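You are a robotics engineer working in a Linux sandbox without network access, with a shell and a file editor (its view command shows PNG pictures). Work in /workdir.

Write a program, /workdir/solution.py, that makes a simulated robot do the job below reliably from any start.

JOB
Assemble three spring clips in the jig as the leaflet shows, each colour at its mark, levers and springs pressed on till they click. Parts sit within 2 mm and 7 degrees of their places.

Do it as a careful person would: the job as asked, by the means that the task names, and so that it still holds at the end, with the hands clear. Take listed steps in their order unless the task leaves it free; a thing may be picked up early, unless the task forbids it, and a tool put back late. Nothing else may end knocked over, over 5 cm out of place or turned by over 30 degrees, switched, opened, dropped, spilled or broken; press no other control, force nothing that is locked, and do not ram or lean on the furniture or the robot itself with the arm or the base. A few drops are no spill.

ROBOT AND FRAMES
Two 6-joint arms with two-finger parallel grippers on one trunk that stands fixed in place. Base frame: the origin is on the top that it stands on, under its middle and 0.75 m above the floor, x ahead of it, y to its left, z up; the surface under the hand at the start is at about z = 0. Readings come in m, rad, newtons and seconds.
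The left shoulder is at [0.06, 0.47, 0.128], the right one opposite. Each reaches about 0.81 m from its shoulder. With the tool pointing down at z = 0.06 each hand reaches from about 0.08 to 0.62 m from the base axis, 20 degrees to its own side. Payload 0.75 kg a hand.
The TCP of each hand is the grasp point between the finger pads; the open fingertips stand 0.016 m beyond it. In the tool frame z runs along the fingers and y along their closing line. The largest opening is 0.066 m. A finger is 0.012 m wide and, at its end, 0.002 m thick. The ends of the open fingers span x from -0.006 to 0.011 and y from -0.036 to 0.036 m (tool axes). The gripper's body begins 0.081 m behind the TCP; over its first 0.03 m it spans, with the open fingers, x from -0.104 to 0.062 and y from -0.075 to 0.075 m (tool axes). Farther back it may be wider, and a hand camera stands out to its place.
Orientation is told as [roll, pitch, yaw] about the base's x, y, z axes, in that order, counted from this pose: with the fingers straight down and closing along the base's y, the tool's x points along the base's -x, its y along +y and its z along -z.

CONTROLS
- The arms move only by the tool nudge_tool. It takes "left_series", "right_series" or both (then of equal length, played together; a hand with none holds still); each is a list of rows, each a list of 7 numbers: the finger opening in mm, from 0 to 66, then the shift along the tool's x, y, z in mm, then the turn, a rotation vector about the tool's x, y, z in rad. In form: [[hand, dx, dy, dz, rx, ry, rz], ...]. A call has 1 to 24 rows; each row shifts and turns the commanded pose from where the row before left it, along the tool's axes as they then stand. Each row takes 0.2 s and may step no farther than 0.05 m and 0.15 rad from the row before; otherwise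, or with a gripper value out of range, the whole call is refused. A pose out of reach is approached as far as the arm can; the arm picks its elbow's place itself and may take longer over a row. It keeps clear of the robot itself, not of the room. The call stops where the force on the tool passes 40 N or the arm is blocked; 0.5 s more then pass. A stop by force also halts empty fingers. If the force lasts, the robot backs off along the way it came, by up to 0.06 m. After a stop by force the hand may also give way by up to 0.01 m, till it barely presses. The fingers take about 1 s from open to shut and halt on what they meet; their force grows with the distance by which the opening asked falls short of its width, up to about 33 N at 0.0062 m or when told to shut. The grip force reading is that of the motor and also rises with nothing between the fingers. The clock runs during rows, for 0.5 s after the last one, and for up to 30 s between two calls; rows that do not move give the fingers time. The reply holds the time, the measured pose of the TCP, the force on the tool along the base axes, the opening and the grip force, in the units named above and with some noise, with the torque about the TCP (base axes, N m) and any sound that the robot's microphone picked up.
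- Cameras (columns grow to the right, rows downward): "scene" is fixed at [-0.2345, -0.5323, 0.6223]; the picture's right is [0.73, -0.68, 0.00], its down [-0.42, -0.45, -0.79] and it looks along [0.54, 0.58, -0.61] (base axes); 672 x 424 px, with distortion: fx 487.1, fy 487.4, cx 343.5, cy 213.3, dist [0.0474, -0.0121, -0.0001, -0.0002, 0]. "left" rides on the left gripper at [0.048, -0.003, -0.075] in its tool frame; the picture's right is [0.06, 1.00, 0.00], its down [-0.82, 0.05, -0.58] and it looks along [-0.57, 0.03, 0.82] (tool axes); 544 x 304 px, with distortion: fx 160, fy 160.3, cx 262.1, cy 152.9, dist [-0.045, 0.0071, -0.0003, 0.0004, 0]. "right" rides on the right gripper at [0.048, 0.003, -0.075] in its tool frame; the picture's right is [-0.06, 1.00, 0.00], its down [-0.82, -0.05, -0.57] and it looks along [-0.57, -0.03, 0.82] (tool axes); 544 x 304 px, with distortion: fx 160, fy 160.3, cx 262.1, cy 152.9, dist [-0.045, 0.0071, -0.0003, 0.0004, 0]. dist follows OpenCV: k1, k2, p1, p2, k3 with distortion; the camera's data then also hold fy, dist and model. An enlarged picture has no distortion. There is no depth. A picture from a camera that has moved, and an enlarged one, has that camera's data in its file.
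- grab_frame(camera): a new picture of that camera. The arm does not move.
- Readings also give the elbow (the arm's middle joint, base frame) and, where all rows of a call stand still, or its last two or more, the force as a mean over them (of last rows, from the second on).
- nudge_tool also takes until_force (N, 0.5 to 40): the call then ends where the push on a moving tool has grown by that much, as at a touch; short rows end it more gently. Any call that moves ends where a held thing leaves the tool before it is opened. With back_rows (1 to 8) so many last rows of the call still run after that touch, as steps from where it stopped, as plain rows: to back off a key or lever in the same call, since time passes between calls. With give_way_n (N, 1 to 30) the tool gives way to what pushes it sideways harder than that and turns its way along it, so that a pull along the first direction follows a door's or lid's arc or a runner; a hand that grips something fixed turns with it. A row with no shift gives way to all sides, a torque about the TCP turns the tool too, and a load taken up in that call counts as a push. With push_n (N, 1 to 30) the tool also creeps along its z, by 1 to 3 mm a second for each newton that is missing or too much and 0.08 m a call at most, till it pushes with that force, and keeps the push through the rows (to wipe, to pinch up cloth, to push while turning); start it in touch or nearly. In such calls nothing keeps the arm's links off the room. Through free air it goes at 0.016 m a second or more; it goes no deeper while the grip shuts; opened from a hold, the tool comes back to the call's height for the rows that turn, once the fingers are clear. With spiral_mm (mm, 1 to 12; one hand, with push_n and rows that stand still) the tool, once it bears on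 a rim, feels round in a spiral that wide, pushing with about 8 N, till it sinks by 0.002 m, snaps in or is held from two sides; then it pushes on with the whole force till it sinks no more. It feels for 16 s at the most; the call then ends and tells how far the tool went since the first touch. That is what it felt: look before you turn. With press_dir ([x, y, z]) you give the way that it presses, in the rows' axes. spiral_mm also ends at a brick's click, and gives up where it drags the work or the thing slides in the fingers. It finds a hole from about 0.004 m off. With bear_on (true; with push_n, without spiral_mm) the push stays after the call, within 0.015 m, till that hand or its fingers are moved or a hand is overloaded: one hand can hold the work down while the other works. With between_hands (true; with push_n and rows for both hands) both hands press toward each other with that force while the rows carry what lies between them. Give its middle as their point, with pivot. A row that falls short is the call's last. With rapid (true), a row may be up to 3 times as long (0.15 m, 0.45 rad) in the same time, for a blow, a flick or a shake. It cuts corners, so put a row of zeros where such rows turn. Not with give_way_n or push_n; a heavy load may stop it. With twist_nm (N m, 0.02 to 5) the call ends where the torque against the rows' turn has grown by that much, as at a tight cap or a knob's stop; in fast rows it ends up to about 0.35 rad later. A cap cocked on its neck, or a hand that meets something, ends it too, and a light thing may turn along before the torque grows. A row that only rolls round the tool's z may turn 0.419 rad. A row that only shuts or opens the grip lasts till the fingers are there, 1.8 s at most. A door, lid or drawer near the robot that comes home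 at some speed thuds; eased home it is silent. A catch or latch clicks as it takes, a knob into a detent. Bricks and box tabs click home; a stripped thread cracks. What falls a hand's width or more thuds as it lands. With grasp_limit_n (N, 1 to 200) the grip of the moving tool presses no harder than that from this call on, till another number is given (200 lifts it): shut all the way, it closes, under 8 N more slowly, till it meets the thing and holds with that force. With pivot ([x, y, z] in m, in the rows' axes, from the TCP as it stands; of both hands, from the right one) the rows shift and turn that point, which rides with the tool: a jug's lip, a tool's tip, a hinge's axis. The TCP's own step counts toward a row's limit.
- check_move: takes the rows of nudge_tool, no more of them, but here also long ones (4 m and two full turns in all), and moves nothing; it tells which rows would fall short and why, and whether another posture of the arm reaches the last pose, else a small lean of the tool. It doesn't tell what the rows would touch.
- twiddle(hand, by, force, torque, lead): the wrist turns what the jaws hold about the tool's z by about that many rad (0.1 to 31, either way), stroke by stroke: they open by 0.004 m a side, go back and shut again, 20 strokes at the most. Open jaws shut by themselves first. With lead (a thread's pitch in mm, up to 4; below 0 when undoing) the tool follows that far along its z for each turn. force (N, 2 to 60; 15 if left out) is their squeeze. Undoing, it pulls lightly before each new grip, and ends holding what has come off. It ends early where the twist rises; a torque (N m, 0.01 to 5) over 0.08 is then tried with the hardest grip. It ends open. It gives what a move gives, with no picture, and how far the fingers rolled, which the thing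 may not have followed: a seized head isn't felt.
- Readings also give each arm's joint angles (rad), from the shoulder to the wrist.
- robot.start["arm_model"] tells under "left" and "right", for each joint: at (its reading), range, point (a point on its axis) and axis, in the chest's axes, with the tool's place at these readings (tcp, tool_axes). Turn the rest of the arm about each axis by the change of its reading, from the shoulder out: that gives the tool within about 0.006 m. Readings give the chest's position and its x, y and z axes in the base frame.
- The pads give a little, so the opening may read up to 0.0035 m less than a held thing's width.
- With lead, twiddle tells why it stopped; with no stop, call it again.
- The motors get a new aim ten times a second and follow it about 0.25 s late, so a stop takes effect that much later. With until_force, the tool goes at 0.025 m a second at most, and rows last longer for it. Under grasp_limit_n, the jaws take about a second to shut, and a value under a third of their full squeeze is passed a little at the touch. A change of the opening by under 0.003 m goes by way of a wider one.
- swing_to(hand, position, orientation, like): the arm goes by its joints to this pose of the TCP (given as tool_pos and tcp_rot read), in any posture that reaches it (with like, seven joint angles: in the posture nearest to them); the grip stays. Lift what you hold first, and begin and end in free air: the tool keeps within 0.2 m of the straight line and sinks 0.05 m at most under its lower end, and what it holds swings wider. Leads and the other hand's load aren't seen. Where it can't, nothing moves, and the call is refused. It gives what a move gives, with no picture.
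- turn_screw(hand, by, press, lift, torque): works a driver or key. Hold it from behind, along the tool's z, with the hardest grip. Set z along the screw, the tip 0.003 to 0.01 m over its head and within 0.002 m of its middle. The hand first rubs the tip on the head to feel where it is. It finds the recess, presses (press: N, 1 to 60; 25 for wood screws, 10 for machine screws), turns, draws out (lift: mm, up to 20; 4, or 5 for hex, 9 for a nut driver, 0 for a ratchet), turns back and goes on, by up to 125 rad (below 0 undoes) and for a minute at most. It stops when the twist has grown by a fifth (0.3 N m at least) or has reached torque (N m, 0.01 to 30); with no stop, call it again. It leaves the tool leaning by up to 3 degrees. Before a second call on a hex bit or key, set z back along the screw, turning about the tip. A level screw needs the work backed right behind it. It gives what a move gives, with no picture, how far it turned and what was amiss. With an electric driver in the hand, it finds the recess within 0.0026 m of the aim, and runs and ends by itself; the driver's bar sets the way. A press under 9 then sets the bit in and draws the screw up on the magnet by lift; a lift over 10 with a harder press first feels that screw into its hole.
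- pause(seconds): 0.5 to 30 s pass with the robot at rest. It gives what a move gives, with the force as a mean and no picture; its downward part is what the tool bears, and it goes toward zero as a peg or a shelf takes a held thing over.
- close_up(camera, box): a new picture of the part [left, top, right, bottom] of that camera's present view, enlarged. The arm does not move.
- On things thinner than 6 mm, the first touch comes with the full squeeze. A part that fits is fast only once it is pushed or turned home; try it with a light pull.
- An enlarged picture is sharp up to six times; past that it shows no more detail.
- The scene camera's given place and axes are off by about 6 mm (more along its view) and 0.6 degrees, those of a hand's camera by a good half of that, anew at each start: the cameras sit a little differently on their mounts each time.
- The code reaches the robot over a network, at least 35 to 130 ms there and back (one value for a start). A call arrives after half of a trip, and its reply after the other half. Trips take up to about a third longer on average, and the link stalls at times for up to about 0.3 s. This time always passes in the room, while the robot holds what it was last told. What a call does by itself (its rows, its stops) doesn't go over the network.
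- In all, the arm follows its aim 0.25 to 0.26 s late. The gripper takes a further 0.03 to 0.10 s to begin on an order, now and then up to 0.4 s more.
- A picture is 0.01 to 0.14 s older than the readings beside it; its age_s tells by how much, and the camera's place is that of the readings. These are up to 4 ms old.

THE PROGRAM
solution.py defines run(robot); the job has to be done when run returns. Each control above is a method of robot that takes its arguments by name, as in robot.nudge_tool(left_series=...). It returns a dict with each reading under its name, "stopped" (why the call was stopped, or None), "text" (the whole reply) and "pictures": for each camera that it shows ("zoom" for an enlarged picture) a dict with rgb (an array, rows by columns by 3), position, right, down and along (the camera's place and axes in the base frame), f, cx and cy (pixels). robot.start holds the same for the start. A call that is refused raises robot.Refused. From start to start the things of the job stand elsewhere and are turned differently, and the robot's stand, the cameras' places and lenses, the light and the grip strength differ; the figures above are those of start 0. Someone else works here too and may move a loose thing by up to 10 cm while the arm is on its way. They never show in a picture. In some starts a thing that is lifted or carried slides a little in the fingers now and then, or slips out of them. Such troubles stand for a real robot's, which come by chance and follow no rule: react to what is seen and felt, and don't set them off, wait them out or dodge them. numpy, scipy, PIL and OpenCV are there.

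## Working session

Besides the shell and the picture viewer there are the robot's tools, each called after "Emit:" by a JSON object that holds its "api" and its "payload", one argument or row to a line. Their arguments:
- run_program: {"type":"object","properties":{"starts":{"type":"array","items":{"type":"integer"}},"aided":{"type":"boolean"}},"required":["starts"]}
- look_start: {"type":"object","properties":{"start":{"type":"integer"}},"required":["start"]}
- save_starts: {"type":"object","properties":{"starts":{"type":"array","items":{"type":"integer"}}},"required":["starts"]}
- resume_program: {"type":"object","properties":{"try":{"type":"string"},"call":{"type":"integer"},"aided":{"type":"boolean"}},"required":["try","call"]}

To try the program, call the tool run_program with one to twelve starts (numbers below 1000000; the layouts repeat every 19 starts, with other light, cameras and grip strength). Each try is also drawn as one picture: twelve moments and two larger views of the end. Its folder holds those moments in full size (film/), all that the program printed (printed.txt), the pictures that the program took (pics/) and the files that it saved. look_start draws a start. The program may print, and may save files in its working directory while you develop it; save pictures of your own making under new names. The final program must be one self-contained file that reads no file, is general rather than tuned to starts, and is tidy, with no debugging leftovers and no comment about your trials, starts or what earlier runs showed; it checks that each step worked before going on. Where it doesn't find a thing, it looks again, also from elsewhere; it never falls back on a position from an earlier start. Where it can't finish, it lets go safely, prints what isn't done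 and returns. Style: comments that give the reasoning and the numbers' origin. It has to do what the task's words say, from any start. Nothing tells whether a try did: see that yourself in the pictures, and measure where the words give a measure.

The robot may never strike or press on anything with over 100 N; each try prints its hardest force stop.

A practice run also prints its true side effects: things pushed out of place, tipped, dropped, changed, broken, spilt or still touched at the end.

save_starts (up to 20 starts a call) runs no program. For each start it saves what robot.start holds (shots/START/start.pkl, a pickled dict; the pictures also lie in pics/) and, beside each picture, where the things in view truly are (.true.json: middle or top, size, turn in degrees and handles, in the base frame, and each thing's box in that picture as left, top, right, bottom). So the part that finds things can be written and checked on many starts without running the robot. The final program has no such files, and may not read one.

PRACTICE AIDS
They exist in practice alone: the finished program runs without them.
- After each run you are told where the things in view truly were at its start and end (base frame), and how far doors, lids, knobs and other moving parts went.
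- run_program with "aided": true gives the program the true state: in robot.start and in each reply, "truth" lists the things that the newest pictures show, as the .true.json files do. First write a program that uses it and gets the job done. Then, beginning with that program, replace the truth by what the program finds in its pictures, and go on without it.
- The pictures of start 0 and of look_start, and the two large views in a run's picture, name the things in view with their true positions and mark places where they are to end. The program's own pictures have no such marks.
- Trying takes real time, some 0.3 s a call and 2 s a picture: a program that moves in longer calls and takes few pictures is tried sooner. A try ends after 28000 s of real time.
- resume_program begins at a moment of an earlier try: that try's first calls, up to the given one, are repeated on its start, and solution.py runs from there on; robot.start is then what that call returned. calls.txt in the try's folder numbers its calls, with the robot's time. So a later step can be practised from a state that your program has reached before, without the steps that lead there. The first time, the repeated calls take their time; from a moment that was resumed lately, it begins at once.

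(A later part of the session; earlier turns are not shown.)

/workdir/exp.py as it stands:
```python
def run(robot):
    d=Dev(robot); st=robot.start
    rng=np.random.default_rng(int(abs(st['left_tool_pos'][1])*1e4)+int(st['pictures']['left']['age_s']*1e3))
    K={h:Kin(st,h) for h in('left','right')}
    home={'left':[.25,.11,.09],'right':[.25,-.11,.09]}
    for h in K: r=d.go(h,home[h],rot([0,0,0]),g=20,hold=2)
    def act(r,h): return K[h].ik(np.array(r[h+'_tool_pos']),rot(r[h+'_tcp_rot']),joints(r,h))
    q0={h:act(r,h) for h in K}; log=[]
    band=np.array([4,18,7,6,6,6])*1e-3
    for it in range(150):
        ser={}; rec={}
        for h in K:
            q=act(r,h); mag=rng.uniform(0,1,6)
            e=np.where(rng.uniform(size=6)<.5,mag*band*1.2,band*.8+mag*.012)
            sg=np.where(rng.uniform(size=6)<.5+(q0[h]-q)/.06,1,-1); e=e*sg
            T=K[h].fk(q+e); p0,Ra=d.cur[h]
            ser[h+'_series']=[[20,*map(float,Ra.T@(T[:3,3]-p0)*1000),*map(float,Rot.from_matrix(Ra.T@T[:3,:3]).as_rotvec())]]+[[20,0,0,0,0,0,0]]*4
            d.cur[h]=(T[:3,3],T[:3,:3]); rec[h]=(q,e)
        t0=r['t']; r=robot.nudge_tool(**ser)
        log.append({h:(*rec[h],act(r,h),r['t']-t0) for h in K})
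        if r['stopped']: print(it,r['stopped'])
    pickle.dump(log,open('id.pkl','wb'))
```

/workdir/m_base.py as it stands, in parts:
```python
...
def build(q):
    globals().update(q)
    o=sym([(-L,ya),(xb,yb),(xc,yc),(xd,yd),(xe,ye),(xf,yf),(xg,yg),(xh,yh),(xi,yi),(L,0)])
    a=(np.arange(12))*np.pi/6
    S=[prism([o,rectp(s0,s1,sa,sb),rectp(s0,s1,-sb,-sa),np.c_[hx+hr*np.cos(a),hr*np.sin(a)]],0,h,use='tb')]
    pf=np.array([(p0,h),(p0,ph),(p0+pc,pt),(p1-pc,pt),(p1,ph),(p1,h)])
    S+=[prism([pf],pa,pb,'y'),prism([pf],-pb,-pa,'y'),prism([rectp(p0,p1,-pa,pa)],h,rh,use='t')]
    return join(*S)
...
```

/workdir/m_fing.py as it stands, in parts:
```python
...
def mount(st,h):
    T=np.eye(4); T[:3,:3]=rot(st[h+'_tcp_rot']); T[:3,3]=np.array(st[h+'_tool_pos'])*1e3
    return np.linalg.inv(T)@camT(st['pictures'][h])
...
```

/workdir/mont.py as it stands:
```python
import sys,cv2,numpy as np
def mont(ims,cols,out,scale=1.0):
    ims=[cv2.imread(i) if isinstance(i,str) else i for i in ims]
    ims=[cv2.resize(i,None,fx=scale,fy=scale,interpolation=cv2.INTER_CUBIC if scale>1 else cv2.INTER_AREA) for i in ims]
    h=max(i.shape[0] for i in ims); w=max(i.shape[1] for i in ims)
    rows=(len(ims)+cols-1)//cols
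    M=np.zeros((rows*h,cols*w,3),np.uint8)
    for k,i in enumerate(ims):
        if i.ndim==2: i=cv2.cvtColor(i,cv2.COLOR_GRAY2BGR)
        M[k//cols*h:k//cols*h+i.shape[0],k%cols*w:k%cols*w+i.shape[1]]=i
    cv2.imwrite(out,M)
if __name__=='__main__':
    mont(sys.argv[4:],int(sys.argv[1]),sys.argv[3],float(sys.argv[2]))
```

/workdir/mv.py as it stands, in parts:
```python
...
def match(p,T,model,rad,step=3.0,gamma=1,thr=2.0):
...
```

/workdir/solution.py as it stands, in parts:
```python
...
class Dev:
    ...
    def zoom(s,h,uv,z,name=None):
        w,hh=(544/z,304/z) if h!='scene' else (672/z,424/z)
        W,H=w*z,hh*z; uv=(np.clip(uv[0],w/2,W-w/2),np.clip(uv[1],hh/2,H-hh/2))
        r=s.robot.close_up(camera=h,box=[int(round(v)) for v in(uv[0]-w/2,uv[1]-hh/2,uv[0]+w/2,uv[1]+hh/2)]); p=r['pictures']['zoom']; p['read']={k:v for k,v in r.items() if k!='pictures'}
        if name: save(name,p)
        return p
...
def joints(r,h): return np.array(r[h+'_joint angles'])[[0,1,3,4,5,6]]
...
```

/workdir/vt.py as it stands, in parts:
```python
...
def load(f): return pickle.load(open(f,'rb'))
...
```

View /workdir/v/a.png

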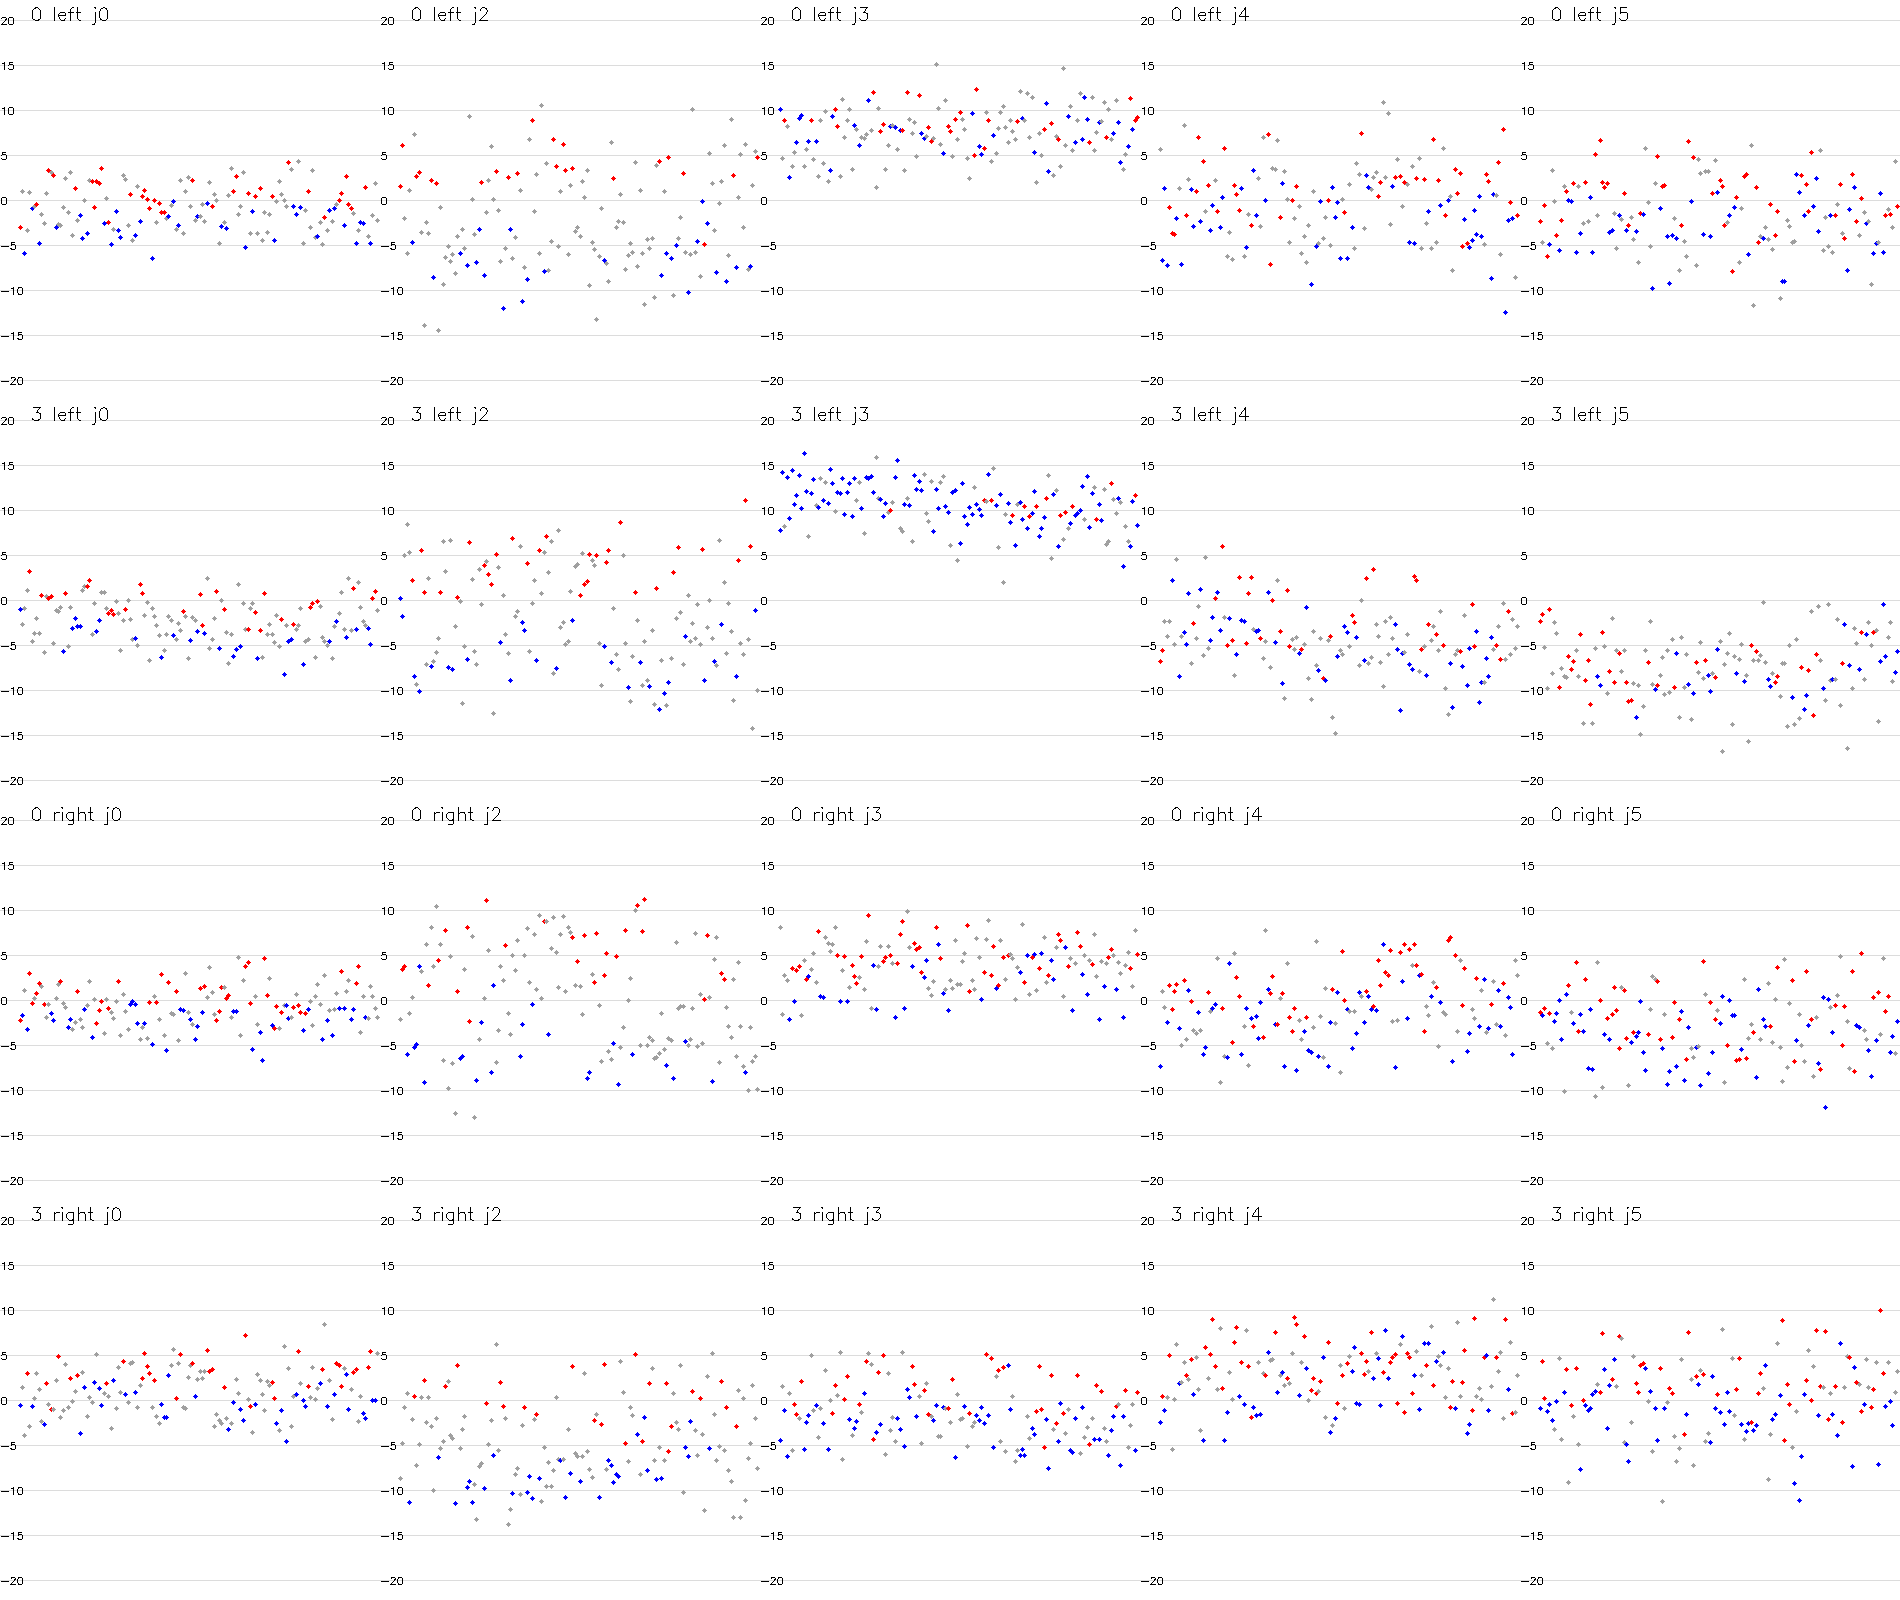

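```bash
cd /workdir
cat > src/10_geometry.py <<'E'
"""Assemble three spring clips in their jig: bases, then levers, then springs.

The arms' readings are some millimetres and degrees off, while the parts fit to half a millimetre.
So every grasp and every joint is made by sight: the hand camera sees the fingers, the held part
and its seat in one picture, edge models of them are fitted to it, and the hand moves by the
difference. Lengths are in mm, angles in rad, poses are 4 x 4 matrices.
"""
import itertools

import cv2
import numpy as np
from numpy.linalg import inv, norm
from scipy.optimize import lsq_linear
from scipy.spatial import cKDTree
from scipy.spatial.transform import Rotation


# ---------------------------------------------------------------------------------------- poses

def frame(rotation=np.eye(3), origin=(0, 0, 0)):
    pose = np.eye(4)
    pose[:3, :3], pose[:3, 3] = rotation, origin
    return pose


def turn(vector):
    return Rotation.from_rotvec(vector).as_matrix()


def turn_vector(rotation):
    return Rotation.from_matrix(rotation).as_rotvec()


def flat(x=0, y=0, z=0, yaw=0):
    """The pose of a thing that lies level."""
    return frame(turn([0, 0, yaw]), (x, y, z))


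def yaw_of(pose):
    return np.arctan2(pose[1, 0], pose[0, 0])


def tilt_of(pose):
    return np.arccos(np.clip(pose[2, 2], -1, 1))


def levelled(pose):
    return flat(*pose[:3, 3], yaw_of(pose))


def wrap(angle):
    return (angle + np.pi) % (2 * np.pi) - np.pi


def put(pose, points):
    return np.asarray(points, float) @ pose[:3, :3].T + pose[:3, 3]


def difference(goal, pose):
    """Shift and turn, along the outer axes, that lead from pose to goal."""
    return np.r_[goal[:3, 3] - pose[:3, 3], turn_vector(goal[:3, :3] @ pose[:3, :3].T)]


def displaced(pose, step):
    """The pose after such a shift and turn."""
    return frame(turn(step[3:]) @ pose[:3, :3], pose[:3, 3] + step[:3])


def raised(pose, height):
    return flat(z=height) @ pose


# The robot's tool frame has z down the fingers. The hand frame used here is that frame turned
# over, with its origin between the fingertips (16 mm beyond the TCP): fingers straight down is
# then flat(x, y, z, yaw), like a part that lies level. The camera is on its -x side.
TOOL_TO_HAND = frame(np.diag([-1.0, 1.0, -1.0]), (0, 0, 16))


E
cat > src/20_shapes.py <<'E'
# --------------------------------------------------------------------------------------- shapes

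class Shape:
    """Flat faces, which hide what is behind them, and the edges to look for in a picture."""

    def __init__(self, faces=(), edges=()):
        self.faces = list(faces)
        self.edges = np.reshape(edges, (-1, 2, 3))

    def __add__(self, other):
        return Shape(self.faces + other.faces, np.r_[self.edges, other.edges])

    def at(self, pose):
        return Shape([put(pose, face) for face in self.faces], put(pose, self.edges))

    def solid(self):
        return Shape(self.faces)

    def hides(self, points, eye):
        """For each point, whether a face lies between it and the eye."""
        rays = eye - points
        rays /= norm(rays, axis=1, keepdims=True)
        hidden = np.zeros(len(points), bool)
        for face in self.faces:
            after = np.roll(face, -1, axis=0)
            normal = np.cross(face, after).sum(axis=0)
            way = (face[0] - points) @ normal / (rays @ normal + 1e-12)
            behind = np.flatnonzero(~hidden & (way > 0.1))
            u, v = np.argsort(abs(normal))[:2]
            hit = points[behind, None] + rays[behind, None] * way[behind, None, None]
            share = (hit[..., v] - face[:, v]) / (after[:, v] - face[:, v] + 1e-12)
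            crossed = (share >= 0) & (share < 1)
            crossed &= hit[..., u] < face[:, u] + share * (after[:, u] - face[:, u])
            hidden[behind[crossed.sum(axis=1) % 2 == 1]] = True
        return hidden


def loop(points):
    return np.stack([points, np.roll(points, -1, axis=0)], axis=1)


def lifted(outline, height, axis='z'):
    """A plane outline in space: its two coordinates fill the axes other than the one named."""
    return np.insert(np.asarray(outline, float), 'xyz'.index(axis), height, axis=1)


def loft(low, high):
    """The solid between two outlines; the upper one's edges come first, and so count first."""
    walls = [np.r_[a, b[::-1]] for a, b in zip(loop(low), loop(high))]
    return Shape([low, high] + walls, np.r_[loop(high), loop(low), np.stack([low, high], axis=1)])


def prism(outline, low, high, axis='z'):
    return loft(lifted(outline, low, axis), lifted(outline, high, axis))


def drawn(outline, height):
    """Edges only: the rim of a hole, or a painted patch."""
    return Shape(edges=loop(lifted(outline, height)))


def box(x0, x1, y0, y1):
    return [(x0, y0), (x1, y0), (x1, y1), (x0, y1)]


def mirrored(half):
    return half + [(x, -y) for x, y in reversed(half) if y]


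def with_twin(shape):
    """A shape and its mirror image in y."""
    return shape + shape.at(np.diag([1.0, -1.0, 1.0, 1.0]))


# All sizes below were measured in enlarged hand camera pictures, scaled by the clip's stated
# length of 50 mm. A part's origin is under its middle, and x points away from the colour marks.

def base_shape():
    plate, post = 2.62, 11.32
    outline = mirrored([(-25, 8.07), (-22.58, 11.33), (-1.6, 11.35), (6.73, 8.95), (10.44, 10.84),
                        (14.61, 11.3), (18.67, 10.14), (22.03, 7.65), (24.25, 4.06), (25, 0)])
    hole = [(16.11 + 3.46 * np.cos(a), 3.46 * np.sin(a)) for a in np.arange(12) * np.pi / 6]
    side = [(-7.81, plate), (-7.81, 10.44), (-7.11, post), (-5.58, post), (-4.88, 10.44),
            (-4.88, plate)]
    return (prism(outline, 0, plate) + drawn(hole, plate)
            + with_twin(drawn(box(-17.55, -8.0, 4.88, 7.16), plate) + prism(side, 9.28, 11.35, 'y')))


def lever_shape():
    top = 3.56
    outline = mirrored([(-18, 8.72), (-15.74, 11.87), (-4.18, 12.52), (-3.95, 8.82), (-0.08, 8.85),
                        (0.24, 13.78), (8.53, 14.78), (18, 6.44)])
    return (prism(outline, 0, top) + drawn(box(13.06, 14.09, -3.51, 3.51), top)
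            + with_twin(drawn(box(-13.06, -3.77, 4.8, 7.22), top)))


def spring_shape():
    """A U of strip steel that stands on its legs, with a window in its back."""
    width = 3.75
    outer = [(6.2, 0), (6.0, 1.5), (6.6, 7.8), (6.2, 9.4), (4.8, 10.4), (2.3, 11.1), (0, 11.3)]
    inner = [(5.5, 0), (5.3, 1.5), (5.9, 7.8), (5.6, 9.0), (4.5, 9.8), (2.2, 10.4), (0, 10.6)]
    half = prism(outer + inner[::-1], width, -width, 'x')
    rims = [edge for edge in half.edges if edge[:, 1].any() and
            (edge[0, 0] == edge[1, 0] or not edge[:, 2].any())]
    return with_twin(Shape(half.faces, rims)) + drawn(box(-1.8, 1.8, -2.2, 2.2), 11.2)


NEST_PITCH = 62.0
NEST_HEIGHT = 9.7   # of a nest's floor above the jig's plate
MARK_X = -41.3      # of a colour mark's middle from its nest's middle


def nest_shape():
    """A block with a waist for the fingers, six chamfered tabs, and the mark before it."""
    block = mirrored([(-29.25, 15.4), (-15.4, 15.4), (-15.4, 8.45), (6.65, 8.45), (6.65, 15.4),
                      (29.25, 15.4)])

    def tab(inner, outer):
        return [(inner, 0), (inner, 2.7), ((inner + outer) / 2, 4.65), (outer, 4.65), (outer, 0)]

    sides = prism(tab(11.75, 15.4), -23.25, -16.4, 'x') + prism(tab(11.75, 15.4), 8.7, 18.55, 'x')
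    ends = prism(tab(25.3, 29.25), -7.75, 7.75, 'y') + prism(tab(-25.3, -29.25), -7.75, 7.75, 'y')
    mark = drawn(box(MARK_X - 6.05, MARK_X + 6.05, -13.05, 13.05), -NEST_HEIGHT)
    return prism(block, -NEST_HEIGHT, 0) + with_twin(sides) + ends + mark


def finger_shape(gap, margin=0.0):
    """Both fingers in the hand frame; with a margin, as something to stay clear of in pictures."""
    def section(height):
        return lifted(box(-5 - 0.2 * height - margin, 5 + 0.356 * height + margin,
                          gap / 2 - 0.12 + 0.1 * height - margin,
                          gap / 2 + 1.51 + 0.453 * height + margin), height - margin)

    tip, up = section(0), section(25)
    edges = [(tip[0], tip[1]), (tip[0], tip[3]), (tip[0], up[0]), (tip[1], up[1]), (tip[3], up[3])]
    return with_twin(Shape(loft(tip, section(80)).faces, edges))


BASE, LEVER, SPRING, NEST = base_shape(), lever_shape(), spring_shape(), nest_shape()
NESTS = [flat(y=k * NEST_PITCH) for k in (1, 0, -1)]
JIG = sum((NEST.at(nest) for nest in NESTS), drawn(box(-51.55, 38.95, -107, 107), -NEST_HEIGHT))


E
cat > src/30_vision.py <<'E'
# --------------------------------------------------------------------------------------- vision

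class View:
    """An enlarged, hence undistorted, hand camera picture. Poses in it are in the hand frame."""

    def __init__(self, picture, mount):
        self.rgb = picture['rgb'].astype(np.float32)
        self.smooth = cv2.GaussianBlur(self.rgb, (0, 0), 0.7)
        self.size = np.array(self.rgb.shape[1::-1])
        self.eye = mount[:3, 3]
        self.focal = picture['f']
        lens = np.array([[self.focal, 0, picture['cx']], [0, self.focal, picture['cy']], [0, 0, 1]])
        self.matrix = lens @ inv(mount)[:3]

    def project(self, points):
        image = points @ self.matrix[:, :3].T + self.matrix[:, 3]
        return image[..., :2] / np.maximum(image[..., 2:], 1e-3)

    def plan(self, plane, reach, grain):
        """The picture laid onto the plane z = 0 of a pose (column x, row y), and where it holds."""
        count = 2 * round(reach / grain) + 1
        corner = -(count // 2) * grain
        mapping = (self.matrix @ plane)[:, [0, 1, 3]] @ [[grain, 0, corner], [0, grain, corner],
                                                         [0, 0, 1]]
        shrink = grain * self.focal / norm(plane[:3, 3] - self.eye)
        source = cv2.GaussianBlur(self.rgb, (0, 0), max(0.4 * shrink, 0.3))
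        flags = cv2.WARP_INVERSE_MAP | cv2.INTER_LINEAR
        image = cv2.warpPerspective(source, mapping, (count, count), flags=flags,
                                    borderMode=cv2.BORDER_REPLICATE)
        seen = cv2.warpPerspective(np.ones_like(source[..., 0]), mapping, (count, count), flags=flags)
        return image, seen > 0.99

    def edge_points(self, shape, pose, cover, spacing):
        """Points on the shape's visible edges, `spacing` pixels apart, and the edges' directions."""
        ends = self.project(put(pose, shape.edges))
        lengths = norm(ends[:, 1] - ends[:, 0], axis=1)
        counts = np.clip(np.round((lengths - 3) / spacing + 0.3), 0, 400).astype(int)
        edge = np.repeat(np.arange(len(counts)), counts)
        share = np.concatenate([(np.arange(n) + 0.5) / max(n, 1) for n in counts])
        share = 0.5 + (share - 0.5) * (1 - 3 / lengths[edge])   # corners blur: keep off them
        along = shape.edges[edge, 1] - shape.edges[edge, 0]
        points = shape.edges[edge, 0] + along * share[:, None]
        pixels = self.project(put(pose, points))
        keep = np.flatnonzero(((pixels > 4) & (pixels < self.size - 5)).all(axis=1))
        keep = keep[~(shape.at(pose) + cover).hides(put(pose, points[keep]), self.eye)]
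        # Two edges that run side by side within the blur show as one: the first listed stays.
        heading = (ends[edge, 1] - ends[edge, 0]) / lengths[edge, None]
        first, second = keep[cKDTree(pixels[keep]).query_pairs(3.2, output_type='ndarray')].T
        offset = pixels[second] - pixels[first]
        beside = abs((offset * heading[first]).sum(axis=1)) < 0.7 * spacing
        beside &= (edge[first] != edge[second]) & (abs((heading[first] * heading[second]).sum(1)) > 0.95)
        keep = np.setdiff1d(keep, second[beside])
        return points[keep], along[keep] / norm(along[keep], axis=1, keepdims=True)

    def find_edges(self, pixels, heading, radius):
        """The offset, square to each heading, of the best edge within `radius`, and its contrast."""
        across = np.c_[-heading[:, 1], heading[:, 0]]
        steps = np.arange(-radius - 0.75, radius + 0.8, 0.25)
        line = pixels[:, None] + across[:, None] * steps[:, None]
        profile = np.mean([cv2.remap(self.smooth, np.float32(line + heading[:, None] * slide), None,
                                     cv2.INTER_LINEAR, borderMode=cv2.BORDER_REPLICATE)
                           for slide in (-1.5, 0, 1.5)], axis=0)
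        slope = norm(profile[:, 4:] - profile[:, :-4], axis=2)
        before, here, after, steps = slope[:, :-2], slope[:, 1:-1], slope[:, 2:], steps[3:-3]
        merit = np.where((here >= before) & (here > after), here * np.exp(-(steps / radius) ** 2), 0)
        best = np.arange(len(pixels)), merit.argmax(axis=1)
        bend = np.minimum((before - 2 * here + after)[best], -1e-6)
        offset = steps[best[1]] + np.clip(0.125 * (before - after)[best] / bend, -0.25, 0.25)
        return across, offset, np.where(merit[best] > 0, here[best], 0)

    def fit(self, shape, guess, spread, cover=Shape(), radii=(7, 5, 3, 2, 2)):
        """The pose that lays the shape's edges on the picture's, and the share of them that match.

        spread: how far the guess may be off (three shifts, three turns, in the shape's axes).
        """
        pose, quality = guess, 0.0
        for count, radius in enumerate(radii):
            if count in (0, 2):
                points, along = self.edge_points(shape, pose, cover, 3.0)
            if len(points) < 12:
                return guess, 0.0
            pixels = self.project(put(pose, points))
            heading = self.project(put(pose, points + 0.1 * along)) - pixels
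            heading /= norm(heading, axis=1, keepdims=True) + 1e-9
            across, offset, contrast = self.find_edges(pixels, heading, radius)
            # How far each of six small motions of the shape moves each point across its edge.
            motions = [frame(turn(step[3:]), step[:3]) for step in np.eye(6) * 1e-4]
            effect = np.stack([((self.project(put(pose @ motion, points)) - pixels) * across).sum(1)
                               for motion in motions], axis=1) / 1e-4
            # Faint edges count less, and so do those that disagree with the rest (Cauchy weights).
            trust = np.clip((contrast - 2) / 10, 0, 1)
            stiffness = np.diag(1 / np.square(spread))
            strayed = difference(inv(guess) @ pose, np.eye(4))
            step = np.zeros(6)
            for width in radius * np.array([1.0, 0.5, 0.3, 0.2, 0.2]):
                weight = trust / (1 + ((offset - effect @ step) / width) ** 2)
                step = np.linalg.solve(effect.T * weight @ effect + stiffness,
                                       effect.T @ (weight * offset) - stiffness @ strayed)
            pose = pose @ frame(turn(step[3:]), step[:3])
            quality = np.mean((abs(offset - effect @ step) < 0.8) & (contrast > 4))
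        return pose, quality

    def hunt(self, shape, guesses, reach, cover=Shape(), grain=0.5):
        """Slide each guess up to `reach` in its own plane to where its edges match best.

        Returns the moved guesses, best first. They must all lie near the first one.
        """
        top = shape.edges[..., 2].mean()
        plane = guesses[0] @ flat(z=top)
        slack = round(reach / grain)
        image, _ = self.plan(plane, reach + 1.5 * abs(shape.edges).max() + 5, grain)
        slope = np.stack([cv2.Sobel(image, -1, *order, scale=0.25) for order in ((1, 0), (0, 1))], -1)
        slopes = [norm(slope @ np.float32([-np.sin(a), np.cos(a)]), axis=2)
                  for a in np.arange(8) * np.pi / 8]
        # One map of edges for each of eight headings. It saturates, so that a faint outline that
        # is all there beats a few glaring edges, and is blurred to forgive a wrong height.
        maps = []
        for k in range(8):
            edge = np.maximum(slopes[k] - slopes[(k + 4) % 8] - 2, 0)
            maps.append(cv2.GaussianBlur(edge / (edge + 15), (0, 0), 1.2))
        to_plan = inv((self.matrix @ plane)[:, [0, 1, 3]])
        middle = len(image) // 2

        def on_plan(points):
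            spots = np.c_[self.project(points), np.ones(len(points))] @ to_plan.T
            return spots[:, :2] / spots[:, 2:] / grain + middle

        found = []
        for guess in guesses:
            points, along = self.edge_points(shape, guess, cover, 6.0)
            spots = on_plan(put(guess, points))
            heading = on_plan(put(guess, points + 0.1 * along)) - spots
            bins = np.round(np.arctan2(heading[:, 1], heading[:, 0]) * 8 / np.pi).astype(int) % 8
            score = np.zeros((2 * slack + 1,) * 2, np.float32)
            for (u, v), k in zip(np.clip(np.round(spots), slack, 2 * middle - slack).astype(int), bins):
                score += maps[k][v - slack:v + slack + 1, u - slack:u + slack + 1]
            _, best, _, (u, v) = cv2.minMaxLoc(score)
            shift = plane[:3, :2] @ [u - slack, v - slack] * grain
            found.append((best / (len(points) + 10), flat(*shift) @ guess))
        return [pose for _, pose in sorted(found, key=lambda entry: -entry[0])]


E
cat > src/40_hand.py <<'E'
# ---------------------------------------------------------------------------------------- hands

# Friction, for each joint from shoulder to wrist, as measured with small steps. A joint slides
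# when its aim leads it by enough, and then stops about DRAG short. With a lead up to SAFE_LEAD it
# only creeps, by that lead in CREEP_TIME: slowly, but without jumps.
DRAG = np.array([2.2, 17.0, 5.5, 1.7, 2.0, 2.0]) * 1e-3
SAFE_LEAD = np.array([2.6, 13.0, 4.5, 3.5, 3.5, 3.5]) * 1e-3
BREAKAWAY = np.array([4.0, 21.0, 9.0, 6.0, 6.5, 6.5]) * 1e-3
CREEP_TIME = np.array([16.0, 28.0, 6.0, 12.0, 12.0, 12.0])
JOINTS = [0, 1, 3, 4, 5, 6]   # of the seven joint readings the third is a blank
TWIST_LIMIT = np.radians(173)   # the last joint's range is 175 degrees either way


def camera_pose(picture):
    axes = np.c_[picture['right'], picture['down'], picture['along']]
    return frame(turn(turn_vector(axes)), 1000 * np.array(picture['position']))


class Hand:
    """One arm with its gripper and camera."""

    def __init__(self, robot, side):
        self.robot, self.side = robot, side
        model = robot.start['arm_model'][side]
        chest = 1000 * np.array(robot.start['chest position'])
        self.rest = np.array(model['at'])[JOINTS]
        self.pivots = 1000 * np.array(model['point'])[JOINTS] + chest
        self.axes = np.array(model['axis'])[JOINTS]
        self.take(robot.start)
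        tool_axes = turn(turn_vector(np.transpose(model['tool_axes'])))
        self.read = frame(tool_axes, 1000 * np.array(robot.start[side + '_tool_pos'])) @ TOOL_TO_HAND
        self.aim = self.read
        self.stated_mount = inv(self.read) @ camera_pose(robot.start['pictures'][side])
        self.mount = self.stated_mount
        self.opening = 66.0
        self.sag = np.zeros(6)   # the lead at which each joint is at rest
        self.slack = np.zeros(6)   # each joint's true angle less its reading
        self.slack_doubt = np.eye(6) * np.radians(2.5) ** 2

    def take(self, reply):
        """Take over the readings of a reply."""
        def reading(name):
            return np.array(reply[f'{self.side}_{name}'])

        rotation = Rotation.from_euler('xyz', reading('tcp_rot')).as_matrix()
        self.read = frame(rotation, 1000 * reading('tool_pos')) @ flat(z=-16)
        self.joints = reading('joint angles')[JOINTS]
        self.gap = 1000 * float(reading('finger_gap'))
        self.force = reading('wrist_force')

    def jacobian(self):
        """Column by column, the fingertips' shift and turn for a turn of each joint."""
        link, columns = np.eye(4), []
        for axis, pivot, angle in zip(self.axes, self.pivots, self.joints - self.rest):
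            now = link[:3, :3] @ axis
            columns.append(np.r_[np.cross(now, self.read[:3, 3] - put(link, pivot)), now])
            link = link @ frame(turn(axis * angle), pivot - turn(axis * angle) @ pivot)
        return np.transpose(columns)

    @property
    def lean(self):
        """The turn from the hand's orientation as read to its true one."""
        return self.jacobian()[3:] @ self.slack

    @property
    def pose(self):
        return displaced(self.read, np.r_[0, 0, 0, self.lean])

    def as_read(self, pose):
        return displaced(pose, np.r_[0, 0, 0, -self.lean])

    def learn_lean(self, level_thing, doubt=np.radians(0.4)):
        """Improve the joints' slack (Kalman filter) from a thing seen that is known to lie level."""
        up = (self.pose @ level_thing)[:3, 2]
        effect = self.jacobian()[3:5]
        self.slack_doubt += np.eye(6) * np.radians(0.3) ** 2   # it changes with the posture
        gain = self.slack_doubt @ effect.T @ inv(effect @ self.slack_doubt @ effect.T
                                                 + np.eye(2) * doubt ** 2)
        self.slack = self.slack + gain @ np.cross(up, [0, 0, 1])[:2]
        self.slack_doubt -= gain @ effect @ self.slack_doubt

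    def send(self, aims, **options):
        """Play one row for each aim (a pose as read); returns the last reply."""
        for first in range(0, len(aims), 24):
            rows = []
            for aim in aims[first:first + 24]:
                step = TOOL_TO_HAND @ inv(self.aim) @ aim @ inv(TOOL_TO_HAND)
                rows.append([float(self.opening), *difference(step, np.eye(4)).tolist()])
                self.aim = aim
            reply = self.robot.nudge_tool(**{self.side + '_series': rows}, **options)
            self.take(reply)
            if reply['stopped']:
                self.aim = self.read   # a stop drops the aim where the hand is
                break
        return reply

    def led(self, lead):
        """The aim that leads the joints by so much."""
        return displaced(self.read, self.jacobian() @ (lead + self.sag))

    def learn_sag(self, direction):
        """After a move through free air: a joint that slid lags its aim by its sag and its drag."""
        lag = np.linalg.solve(self.jacobian(), difference(self.aim, self.read))
        self.sag += 0.3 * abs(direction) * (lag - direction * DRAG - self.sag)
        self.sag = np.clip(self.sag, lag - BREAKAWAY, lag + BREAKAWAY)

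    def bearing(self, point):
        return np.arctan2(*(point - self.pivots[0])[1::-1])

    def twist(self, pose):
        """The last joint's angle, but for its sign, with the fingers down at this pose."""
        return wrap(yaw_of(pose) - self.bearing(pose[:3, 3]))

    def line(self, start, goal, stride):
        """Aims along a straight line, with the wrist turning the way that its range allows."""
        twists = [self.twist(start), self.twist(goal)]
        count = int(max(norm(goal[:3, 3] - start[:3, 3]) / stride, abs(np.diff(twists)[0]) / 0.1,
                        abs(wrap(yaw_of(goal) - yaw_of(start))) / 0.1)) + 1
        leans = [turn_vector(pose[:3, :3] @ levelled(pose)[:3, :3].T) for pose in (start, goal)]
        count = max(count, int(norm(leans[1] - leans[0]) / 0.05) + 1)
        aims = []
        for share in np.linspace(0, 1, count + 1)[1:]:
            mix = np.array([1 - share, share])
            point = mix @ [start[:3, 3], goal[:3, 3]]
            aims.append(displaced(flat(*point, self.bearing(point) + mix @ twists),
                                  np.r_[0, 0, 0, mix @ leans]))
        return aims[:-1] + [goal]

    def move(self, *poses, stride=25.0):
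        """Go through free air by way of these poses; friction leaves it some millimetres off."""
        aims = [self.aim]
        for pose in poses:
            aims += self.line(aims[-1], self.as_read(pose), stride)
        reply = self.send(aims[1:])
        if not reply['stopped']:
            last = np.linalg.solve(self.jacobian(), difference(aims[-1], aims[-2]))
            self.learn_sag(np.sign(last) * (abs(last) > 2 * DRAG))
        return reply

    def settle(self, pose, sideways, upward):
        """Bring the fingertips to a nearby pose within these limits, and leave them at rest there."""
        goal = self.as_read(pose)
        # A turn of 0.01 rad weighs like 0.25 mm: it moves the end of a base by as much.
        weight = np.array([1, 1, sideways / upward, 25, 25, 25])
        for _ in range(30):
            jacobian, miss, before = self.jacobian(), difference(goal, self.read), self.read
            off, askew = norm(miss[:2]), norm(miss[3:])
            if off < sideways and abs(miss[2]) < upward and askew < 0.012 + 0.01 * sideways:
                self.send([self.led(0)])
                return True
            if off > sideways + 1 or abs(miss[2]) > upward + 2 or askew > 0.02 + 0.01 * sideways:
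                need = np.linalg.solve(jacobian, miss)
                lead, rows = np.where(abs(need) > 0.002, need + np.sign(need) * DRAG, 0), 1
            else:
                rows = 8
                pace = (0.2 * rows + 0.5) / CREEP_TIME
                # The small penalty on the leads shares the work out among the joints.
                lead = SAFE_LEAD * lsq_linear(
                    np.r_[weight[:, None] * jacobian * pace * SAFE_LEAD, 0.05 * np.eye(6)],
                    np.r_[weight * miss, np.zeros(6)], bounds=(-1, 1)).x
            aims = self.line(self.aim, self.led(lead), 10.0)
            if self.send(aims + aims[-1:] * rows)['stopped']:
                return False
            moved = np.linalg.solve(jacobian, difference(self.read, before))
            self.learn_sag(np.sign(moved) * (abs(moved) > 0.0025 + SAFE_LEAD * 0.2 * rows / CREEP_TIME))
        return False

    def grip(self, opening, rows=2, **options):
        self.opening = opening
        return self.send([self.led(0)] * rows, **options)

    def look(self, point, zoom):
        """An enlarged picture round a point of the hand frame. It renews the reading of the pose."""
        ray = put(inv(self.mount), point)
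        size = np.array([544, 304])   # the hand cameras' format and lens, as stated
        middle = np.clip(160 * ray[:2] / ray[2] + [262, 153], size / zoom / 2, size - size / zoom / 2)
        corners = np.round(np.r_[middle - size / zoom / 2, middle + size / zoom / 2])
        reply = self.robot.close_up(camera=self.side, box=corners.astype(int).tolist())
        picture = reply['pictures']['zoom']
        self.read = camera_pose(picture) @ inv(self.stated_mount)
        return View(picture, self.mount)

    def fingers(self):
        """The fingers as they hide things in a picture."""
        return finger_shape(self.gap, 0.4).solid()

    def calibrate(self):
        """Find where the camera truly sits, by looking at the fingers. Returns how well they fit."""
        self.grip(40, rows=4)
        view, shape = self.look((0, 0, 8), 4), finger_shape(self.gap)
        guesses = view.hunt(shape, [flat(z=z) for z in (0, -3, 3, -6, 6)], 10)
        pose, quality = max((view.fit(shape, guess, (4, 4, 4, 0.005, 0.005, 0.005), radii=(8, 6, 4, 3, 2, 2))
                             for guess in guesses[:3]), key=lambda result: result[1])
        self.mount = inv(pose) @ self.mount
        return quality


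E
cat > dev.py <<'E'

# ------------------------------------------------------------------ development hooks only
import pickle, os, sys
np.set_printoptions(precision=3, suppress=True, linewidth=170)
DEV = dict(n=0, log=[], out='.', t=0, draw=True)
def desc(T):
    r = np.degrees(Rotation.from_matrix(T[:3, :3]).as_euler('xyz'))
    return '(%.2f %.2f %.2f | %.1f %.1f %.1f)' % (*T[:3, 3], *r)
def overlay(view, shape, pose, cover=Shape(), sc=2, im=None, col=(0, 255, 0)):
    if im is None: im = cv2.resize(view.rgb[:, :, ::-1].astype('u1'), None, fx=sc, fy=sc, interpolation=cv2.INTER_CUBIC)
    p, _ = view.edge_points(shape, pose, cover, 3.0)
    for u in view.project(put(pose, p)):
        cv2.circle(im, tuple(int(x) for x in np.round(((u + .5) * sc - .5) * 16)), 12, col, -1, cv2.LINE_AA, 4)
    return im
class Recorder:
    def __init__(s, robot):
        s.robot = robot; s.start = robot.start; s.Refused = robot.Refused
        DEV['log'].append(('start', {}, robot.start))
    def __getattr__(s, name):
        f = getattr(s.robot, name)
        def call(**kw):
            r = f(**kw); DEV['log'].append((name, kw, r)); DEV['n'] += 1; DEV['t'] = r.get('t', DEV['t'])
            if r.get('stopped'): say('STOPPED', r['stopped'])
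            extra = [l for l in r.get('text', '').split('\n') if l and not l.startswith(('t:', 'left', 'right', 'chest', 'zoom'))]
            if extra and name != 'close_up': say('TEXT', extra)
            return r
        return call
def say(*a):
    print('[%d %.0fs]' % (DEV['n'], DEV['t']), *[desc(x) if isinstance(x, np.ndarray) and x.shape == (4, 4) else '%.2f' % x if isinstance(x, float) else x for x in a])
def dump():
    pickle.dump(DEV['log'], open('log.pkl', 'wb'))
E
cat > build.sh <<'E'
#!/bin/bash
# ./build.sh          -> clean solution.py ;  ./build.sh exp.py -> library + dev hooks + experiment
cd /workdir
if [ -z "$1" ]; then cat src/*.py > solution.py; else cat src/*.py dev.py "$@" > solution.py; fi
cat src/*.py dev.py > lib.py
python3 -m py_compile solution.py
E
chmod +x build.sh; ./build.sh
cat > t_fing.py <<'E'
from lib import *
from mont import mont
import time
ims=[]
for s in range(10):
    st=pickle.load(open(f'runs/009_start{s}/start.pkl','rb'))
    for h in('left','right'):
        p=pickle.load(open(f'runs/009_start{s}/f{h}.pkl','rb'))
        class R:
            start=st
            def nudge_tool(self,**k): return p['read']
            def close_up(self,**k): return {'pictures':{'zoom':p}}
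        H=Hand(R(),h); t=time.time(); q=H.calibrate()
        print(s,h,round(q,2),desc(H.stated_mount@inv(H.mount)),round(time.time()-t,2))
        if s<3: ims.append(overlay(View(p,H.mount),finger_shape(H.gap),np.eye(4)))
mont(ims,3,'v/a.png',.6)
E
python3 t_fing.py
```

```text
0 left 0.89 (-3.43 0.20 -2.73 | -0.6 0.2 0.2) 0.08
0 right 0.83 (-6.64 -0.41 9.06 | -0.1 -0.1 0.4) 0.07
1 left 0.82 (-1.93 -4.27 -1.28 | -0.2 0.3 -0.1) 0.07
1 right 0.75 (0.96 2.58 -7.67 | 0.2 0.1 0.1) 0.07
2 left 0.89 (-3.80 -0.01 -1.86 | 0.0 -0.3 -0.4) 0.07
2 right 0.76 (-1.55 -0.06 1.96 | 0.2 -0.2 0.0) 0.07
3 left 0.84 (-3.41 0.80 -4.25 | -0.0 0.3 -0.5) 0.07
3 right 0.81 (-2.28 -2.18 3.47 | 0.4 -0.0 0.2) 0.06
4 left 0.89 (-6.15 2.90 1.18 | -0.3 -0.1 0.2) 0.06
4 right 0.76 (-4.14 1.07 5.53 | 0.3 0.0 -0.0) 0.07
5 left 0.85 (-5.04 3.78 -0.68 | -0.0 0.2 -0.2) 0.07
5 right 0.92 (7.15 0.66 -4.40 | 0.1 0.2 -0.1) 0.06
6 left 0.87 (-7.05 4.90 3.21 | -0.2 0.0 -0.1) 0.06
6 right 0.82 (-1.19 -1.43 -2.03 | 0.2 0.1 0.4) 0.07
7 left 0.87 (-4.05 -0.34 3.73 | -0.0 0.2 -0.1) 0.07
7 right 0.79 (-0.13 -0.02 -2.07 | 0.0 0.2 0.1) 0.07
8 left 0.86 (-4.31 1.30 0.77 | -0.0 0.3 -0.4) 0.07
8 right 0.8 (-7.85 -1.59 2.68 | 0.1 0.1 -0.1) 0.07
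9 left 0.87 (-3.62 -1.00 2.74 | -0.3 0.4 0.0) 0.07
9 right 0.83 (-3.52 0.99 -0.82 | 0.1 -0.0 -0.0) 0.07
```

View /workdir/v/a.png

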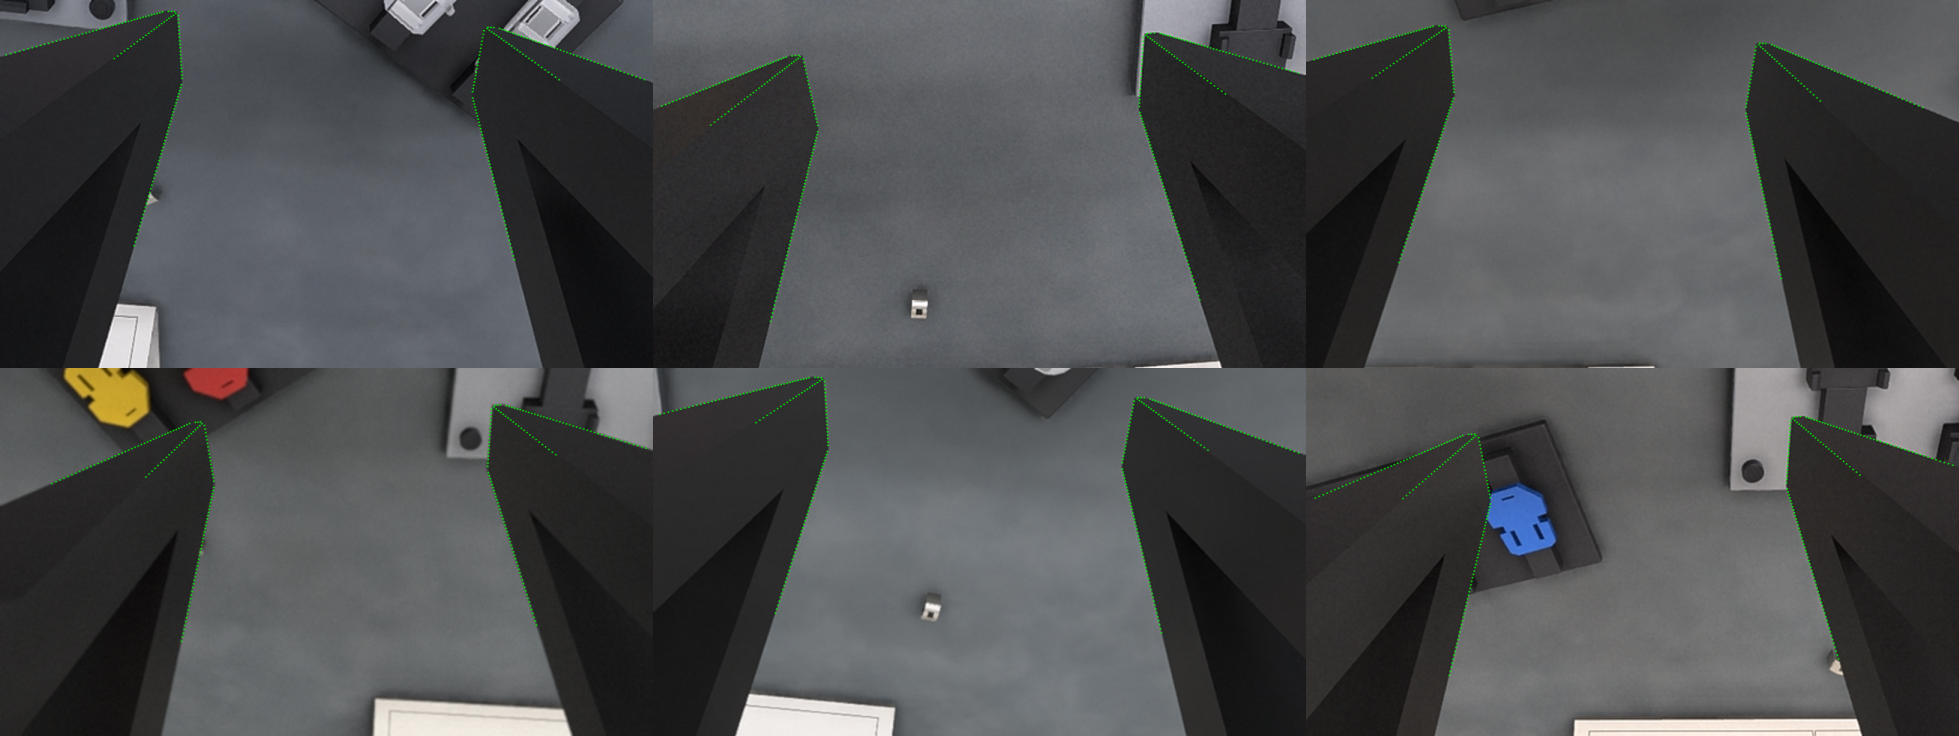

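```bash
cd /workdir && sed -i 's/for z in (0, -3, 3, -6, 6)\], 10)/for z in (0, -3, 3, -6, 6, -9, 9, -12, 12)], 16)/' src/40_hand.py && cat > src/50_survey.py <<'E'
# --------------------------------------------------------------------------------------- survey

HUES = {'red': 0, 'yellow': 48, 'blue': 218}   # degrees


def colour_masks(image, grey):
    """Where each lever colour shows, once the camera's cast is taken out by the table's grey."""
    hue, strength, value = cv2.split(cv2.cvtColor(np.float32(image * grey.mean() / grey),
                                                  cv2.COLOR_RGB2HSV))
    vivid = (strength > 0.4) & (value > 0.55 * grey.mean())
    return {name: vivid & (abs((hue - at + 180) % 360 - 180) < 22) for name, at in HUES.items()}


def disc(width):
    return cv2.getStructuringElement(cv2.MORPH_ELLIPSE, (width, width))


def blobs(mask):
    """Outline, middle, width and length of each patch of a mask."""
    outlines, _ = cv2.findContours(np.uint8(mask), cv2.RETR_EXTERNAL, cv2.CHAIN_APPROX_NONE)
    for outline in outlines:
        middle, sides, _ = cv2.minAreaRect(outline)
        yield outline, np.array(middle), min(sides) + 1, max(sides) + 1


def sightings(view, hand):
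    """What may be a mark or a part in a picture from high up, as (kind, x, y). Sizes tell them
    apart, with a wide margin; a close look has to confirm each."""
    reach = 330
    centre = put(hand.pose, (40, 0, 0))[:2]
    plane = inv(hand.pose) @ flat(*centre, 10)
    image, seen = view.plan(plane, reach, 1.0)
    grid = np.mgrid[-reach:reach + 1:4, -reach:reach + 1:4].T
    behind = finger_shape(hand.gap, 1.5).hides(put(plane, lifted(grid.reshape(-1, 2), 0)), view.eye)
    seen &= cv2.resize(np.uint8(behind.reshape(grid.shape[:2])), None, fx=4, fy=4)[:len(seen), :len(seen)] == 0
    if hand.grey is None:
        hand.grey = np.median(image[seen], axis=0)
    light = image.mean(axis=2)

    # Whatever is pale and larger than a part is the leaflet, whose drawings must not count.
    pale = cv2.morphologyEx(np.uint8(seen & (light > 1.5 * hand.grey.mean())), cv2.MORPH_CLOSE, disc(5))
    paper = np.zeros_like(pale)
    for outline, _, width, length in blobs(pale):
        if length > 90:
            cv2.fillConvexPoly(paper, cv2.convexHull(outline), 1)
    found = []

    def note(kind, middle):
        found.append((kind, *(centre + middle - reach)))

    def in_open(middle):
        return not paper[int(middle[1]), int(middle[0])]

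    for colour, mask in colour_masks(image, hand.grey).items():
        for _, middle, width, length in blobs(mask & seen):
            if 8 < width < 17 and 20 < length < 33:
                note('mark', middle)
            elif width >= 17 and 28 < length < 52 and in_open(middle):
                note(colour, middle)
    ground = cv2.morphologyEx(light, cv2.MORPH_OPEN, disc(35))
    for _, middle, width, length in blobs(seen & (light > ground + 0.45 * hand.grey.mean())):
        if 16 < width < 38 and 38 < length < 66 and in_open(middle):
            note('base', middle)
    # A spring may shine or look dark: it is a small spot with plain ground all round it.
    odd = abs(light - cv2.medianBlur(np.uint8(light), 31)) > 0.17 * hand.grey.mean()
    for _, middle, width, length in blobs(cv2.morphologyEx(np.uint8(odd & seen), cv2.MORPH_CLOSE, disc(5))):
        if 5 < width < 22 and 8 < length < 28 and in_open(middle):
            around = np.arange(36) * np.pi / 18
            u, v = np.clip(middle + (length / 2 + 5) * np.c_[np.cos(around), np.sin(around)],
                           0, 2 * reach).astype(int).T
            plain = seen[v, u] & ~odd[v, u] & (abs(light[v, u] / np.median(light[v, u]) - 1) < 0.2)
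            if plain.mean() > 0.75:
                note('spring', middle)
    return found


E
sed -i 's/        self.opening = 66.0/        self.opening = 66.0\n        self.grey = None   # the table as this camera shows it/' src/40_hand.py; ./build.sh
cat > t_surv.py <<'E'
from lib import *
from mont import mont
import time,json
ims=[]
for s in range(10):
    st=pickle.load(open(f'runs/009_start{s}/start.pkl','rb'))
    tr=json.load(open(f'shots/{s}/pics/000_scene.true.json'))['things']
    M=np.zeros((900,700,3),np.uint8)
    for h in('left','right'):
        p=pickle.load(open(f'runs/009_start{s}/f{h}.pkl','rb'))
        class R:
            start=st
            def nudge_tool(self,**k): return p['read']
            def close_up(self,**k): return {'pictures':{'zoom':p}}
        H=Hand(R(),h); H.calibrate()
        for i in(1,0):
            p=pickle.load(open(f'runs/009_start{s}/s{h}{i}.pkl','rb')); H.take(p['read']); v=H.look((0,0,0),2)
            f=sightings(v,H)
            im=v.rgb[:,:,::-1].astype('u1').copy()
            for k,x,y in f:
                u=v.project(put(inv(H.pose),(x,y,10))); cv2.circle(im,tuple(u.astype(int).tolist()),12,(0,255,0) if k=='spring' else (255,0,255),1); cv2.putText(im,k[:2],tuple((u+[10,0]).astype(int).tolist()),0,.45,(0,255,255))
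            cv2.putText(im,f'{s} {h}',(5,300),0,.5,(0,255,0)); ims.append(im)
mont(ims[:20],4,'v/a.png',.9); mont(ims[20:],4,'v/b.png',.9)
E
time python3 t_surv.py
```

```text
real	0m6.472s
user	0m6.502s
sys	0m0.327s
```

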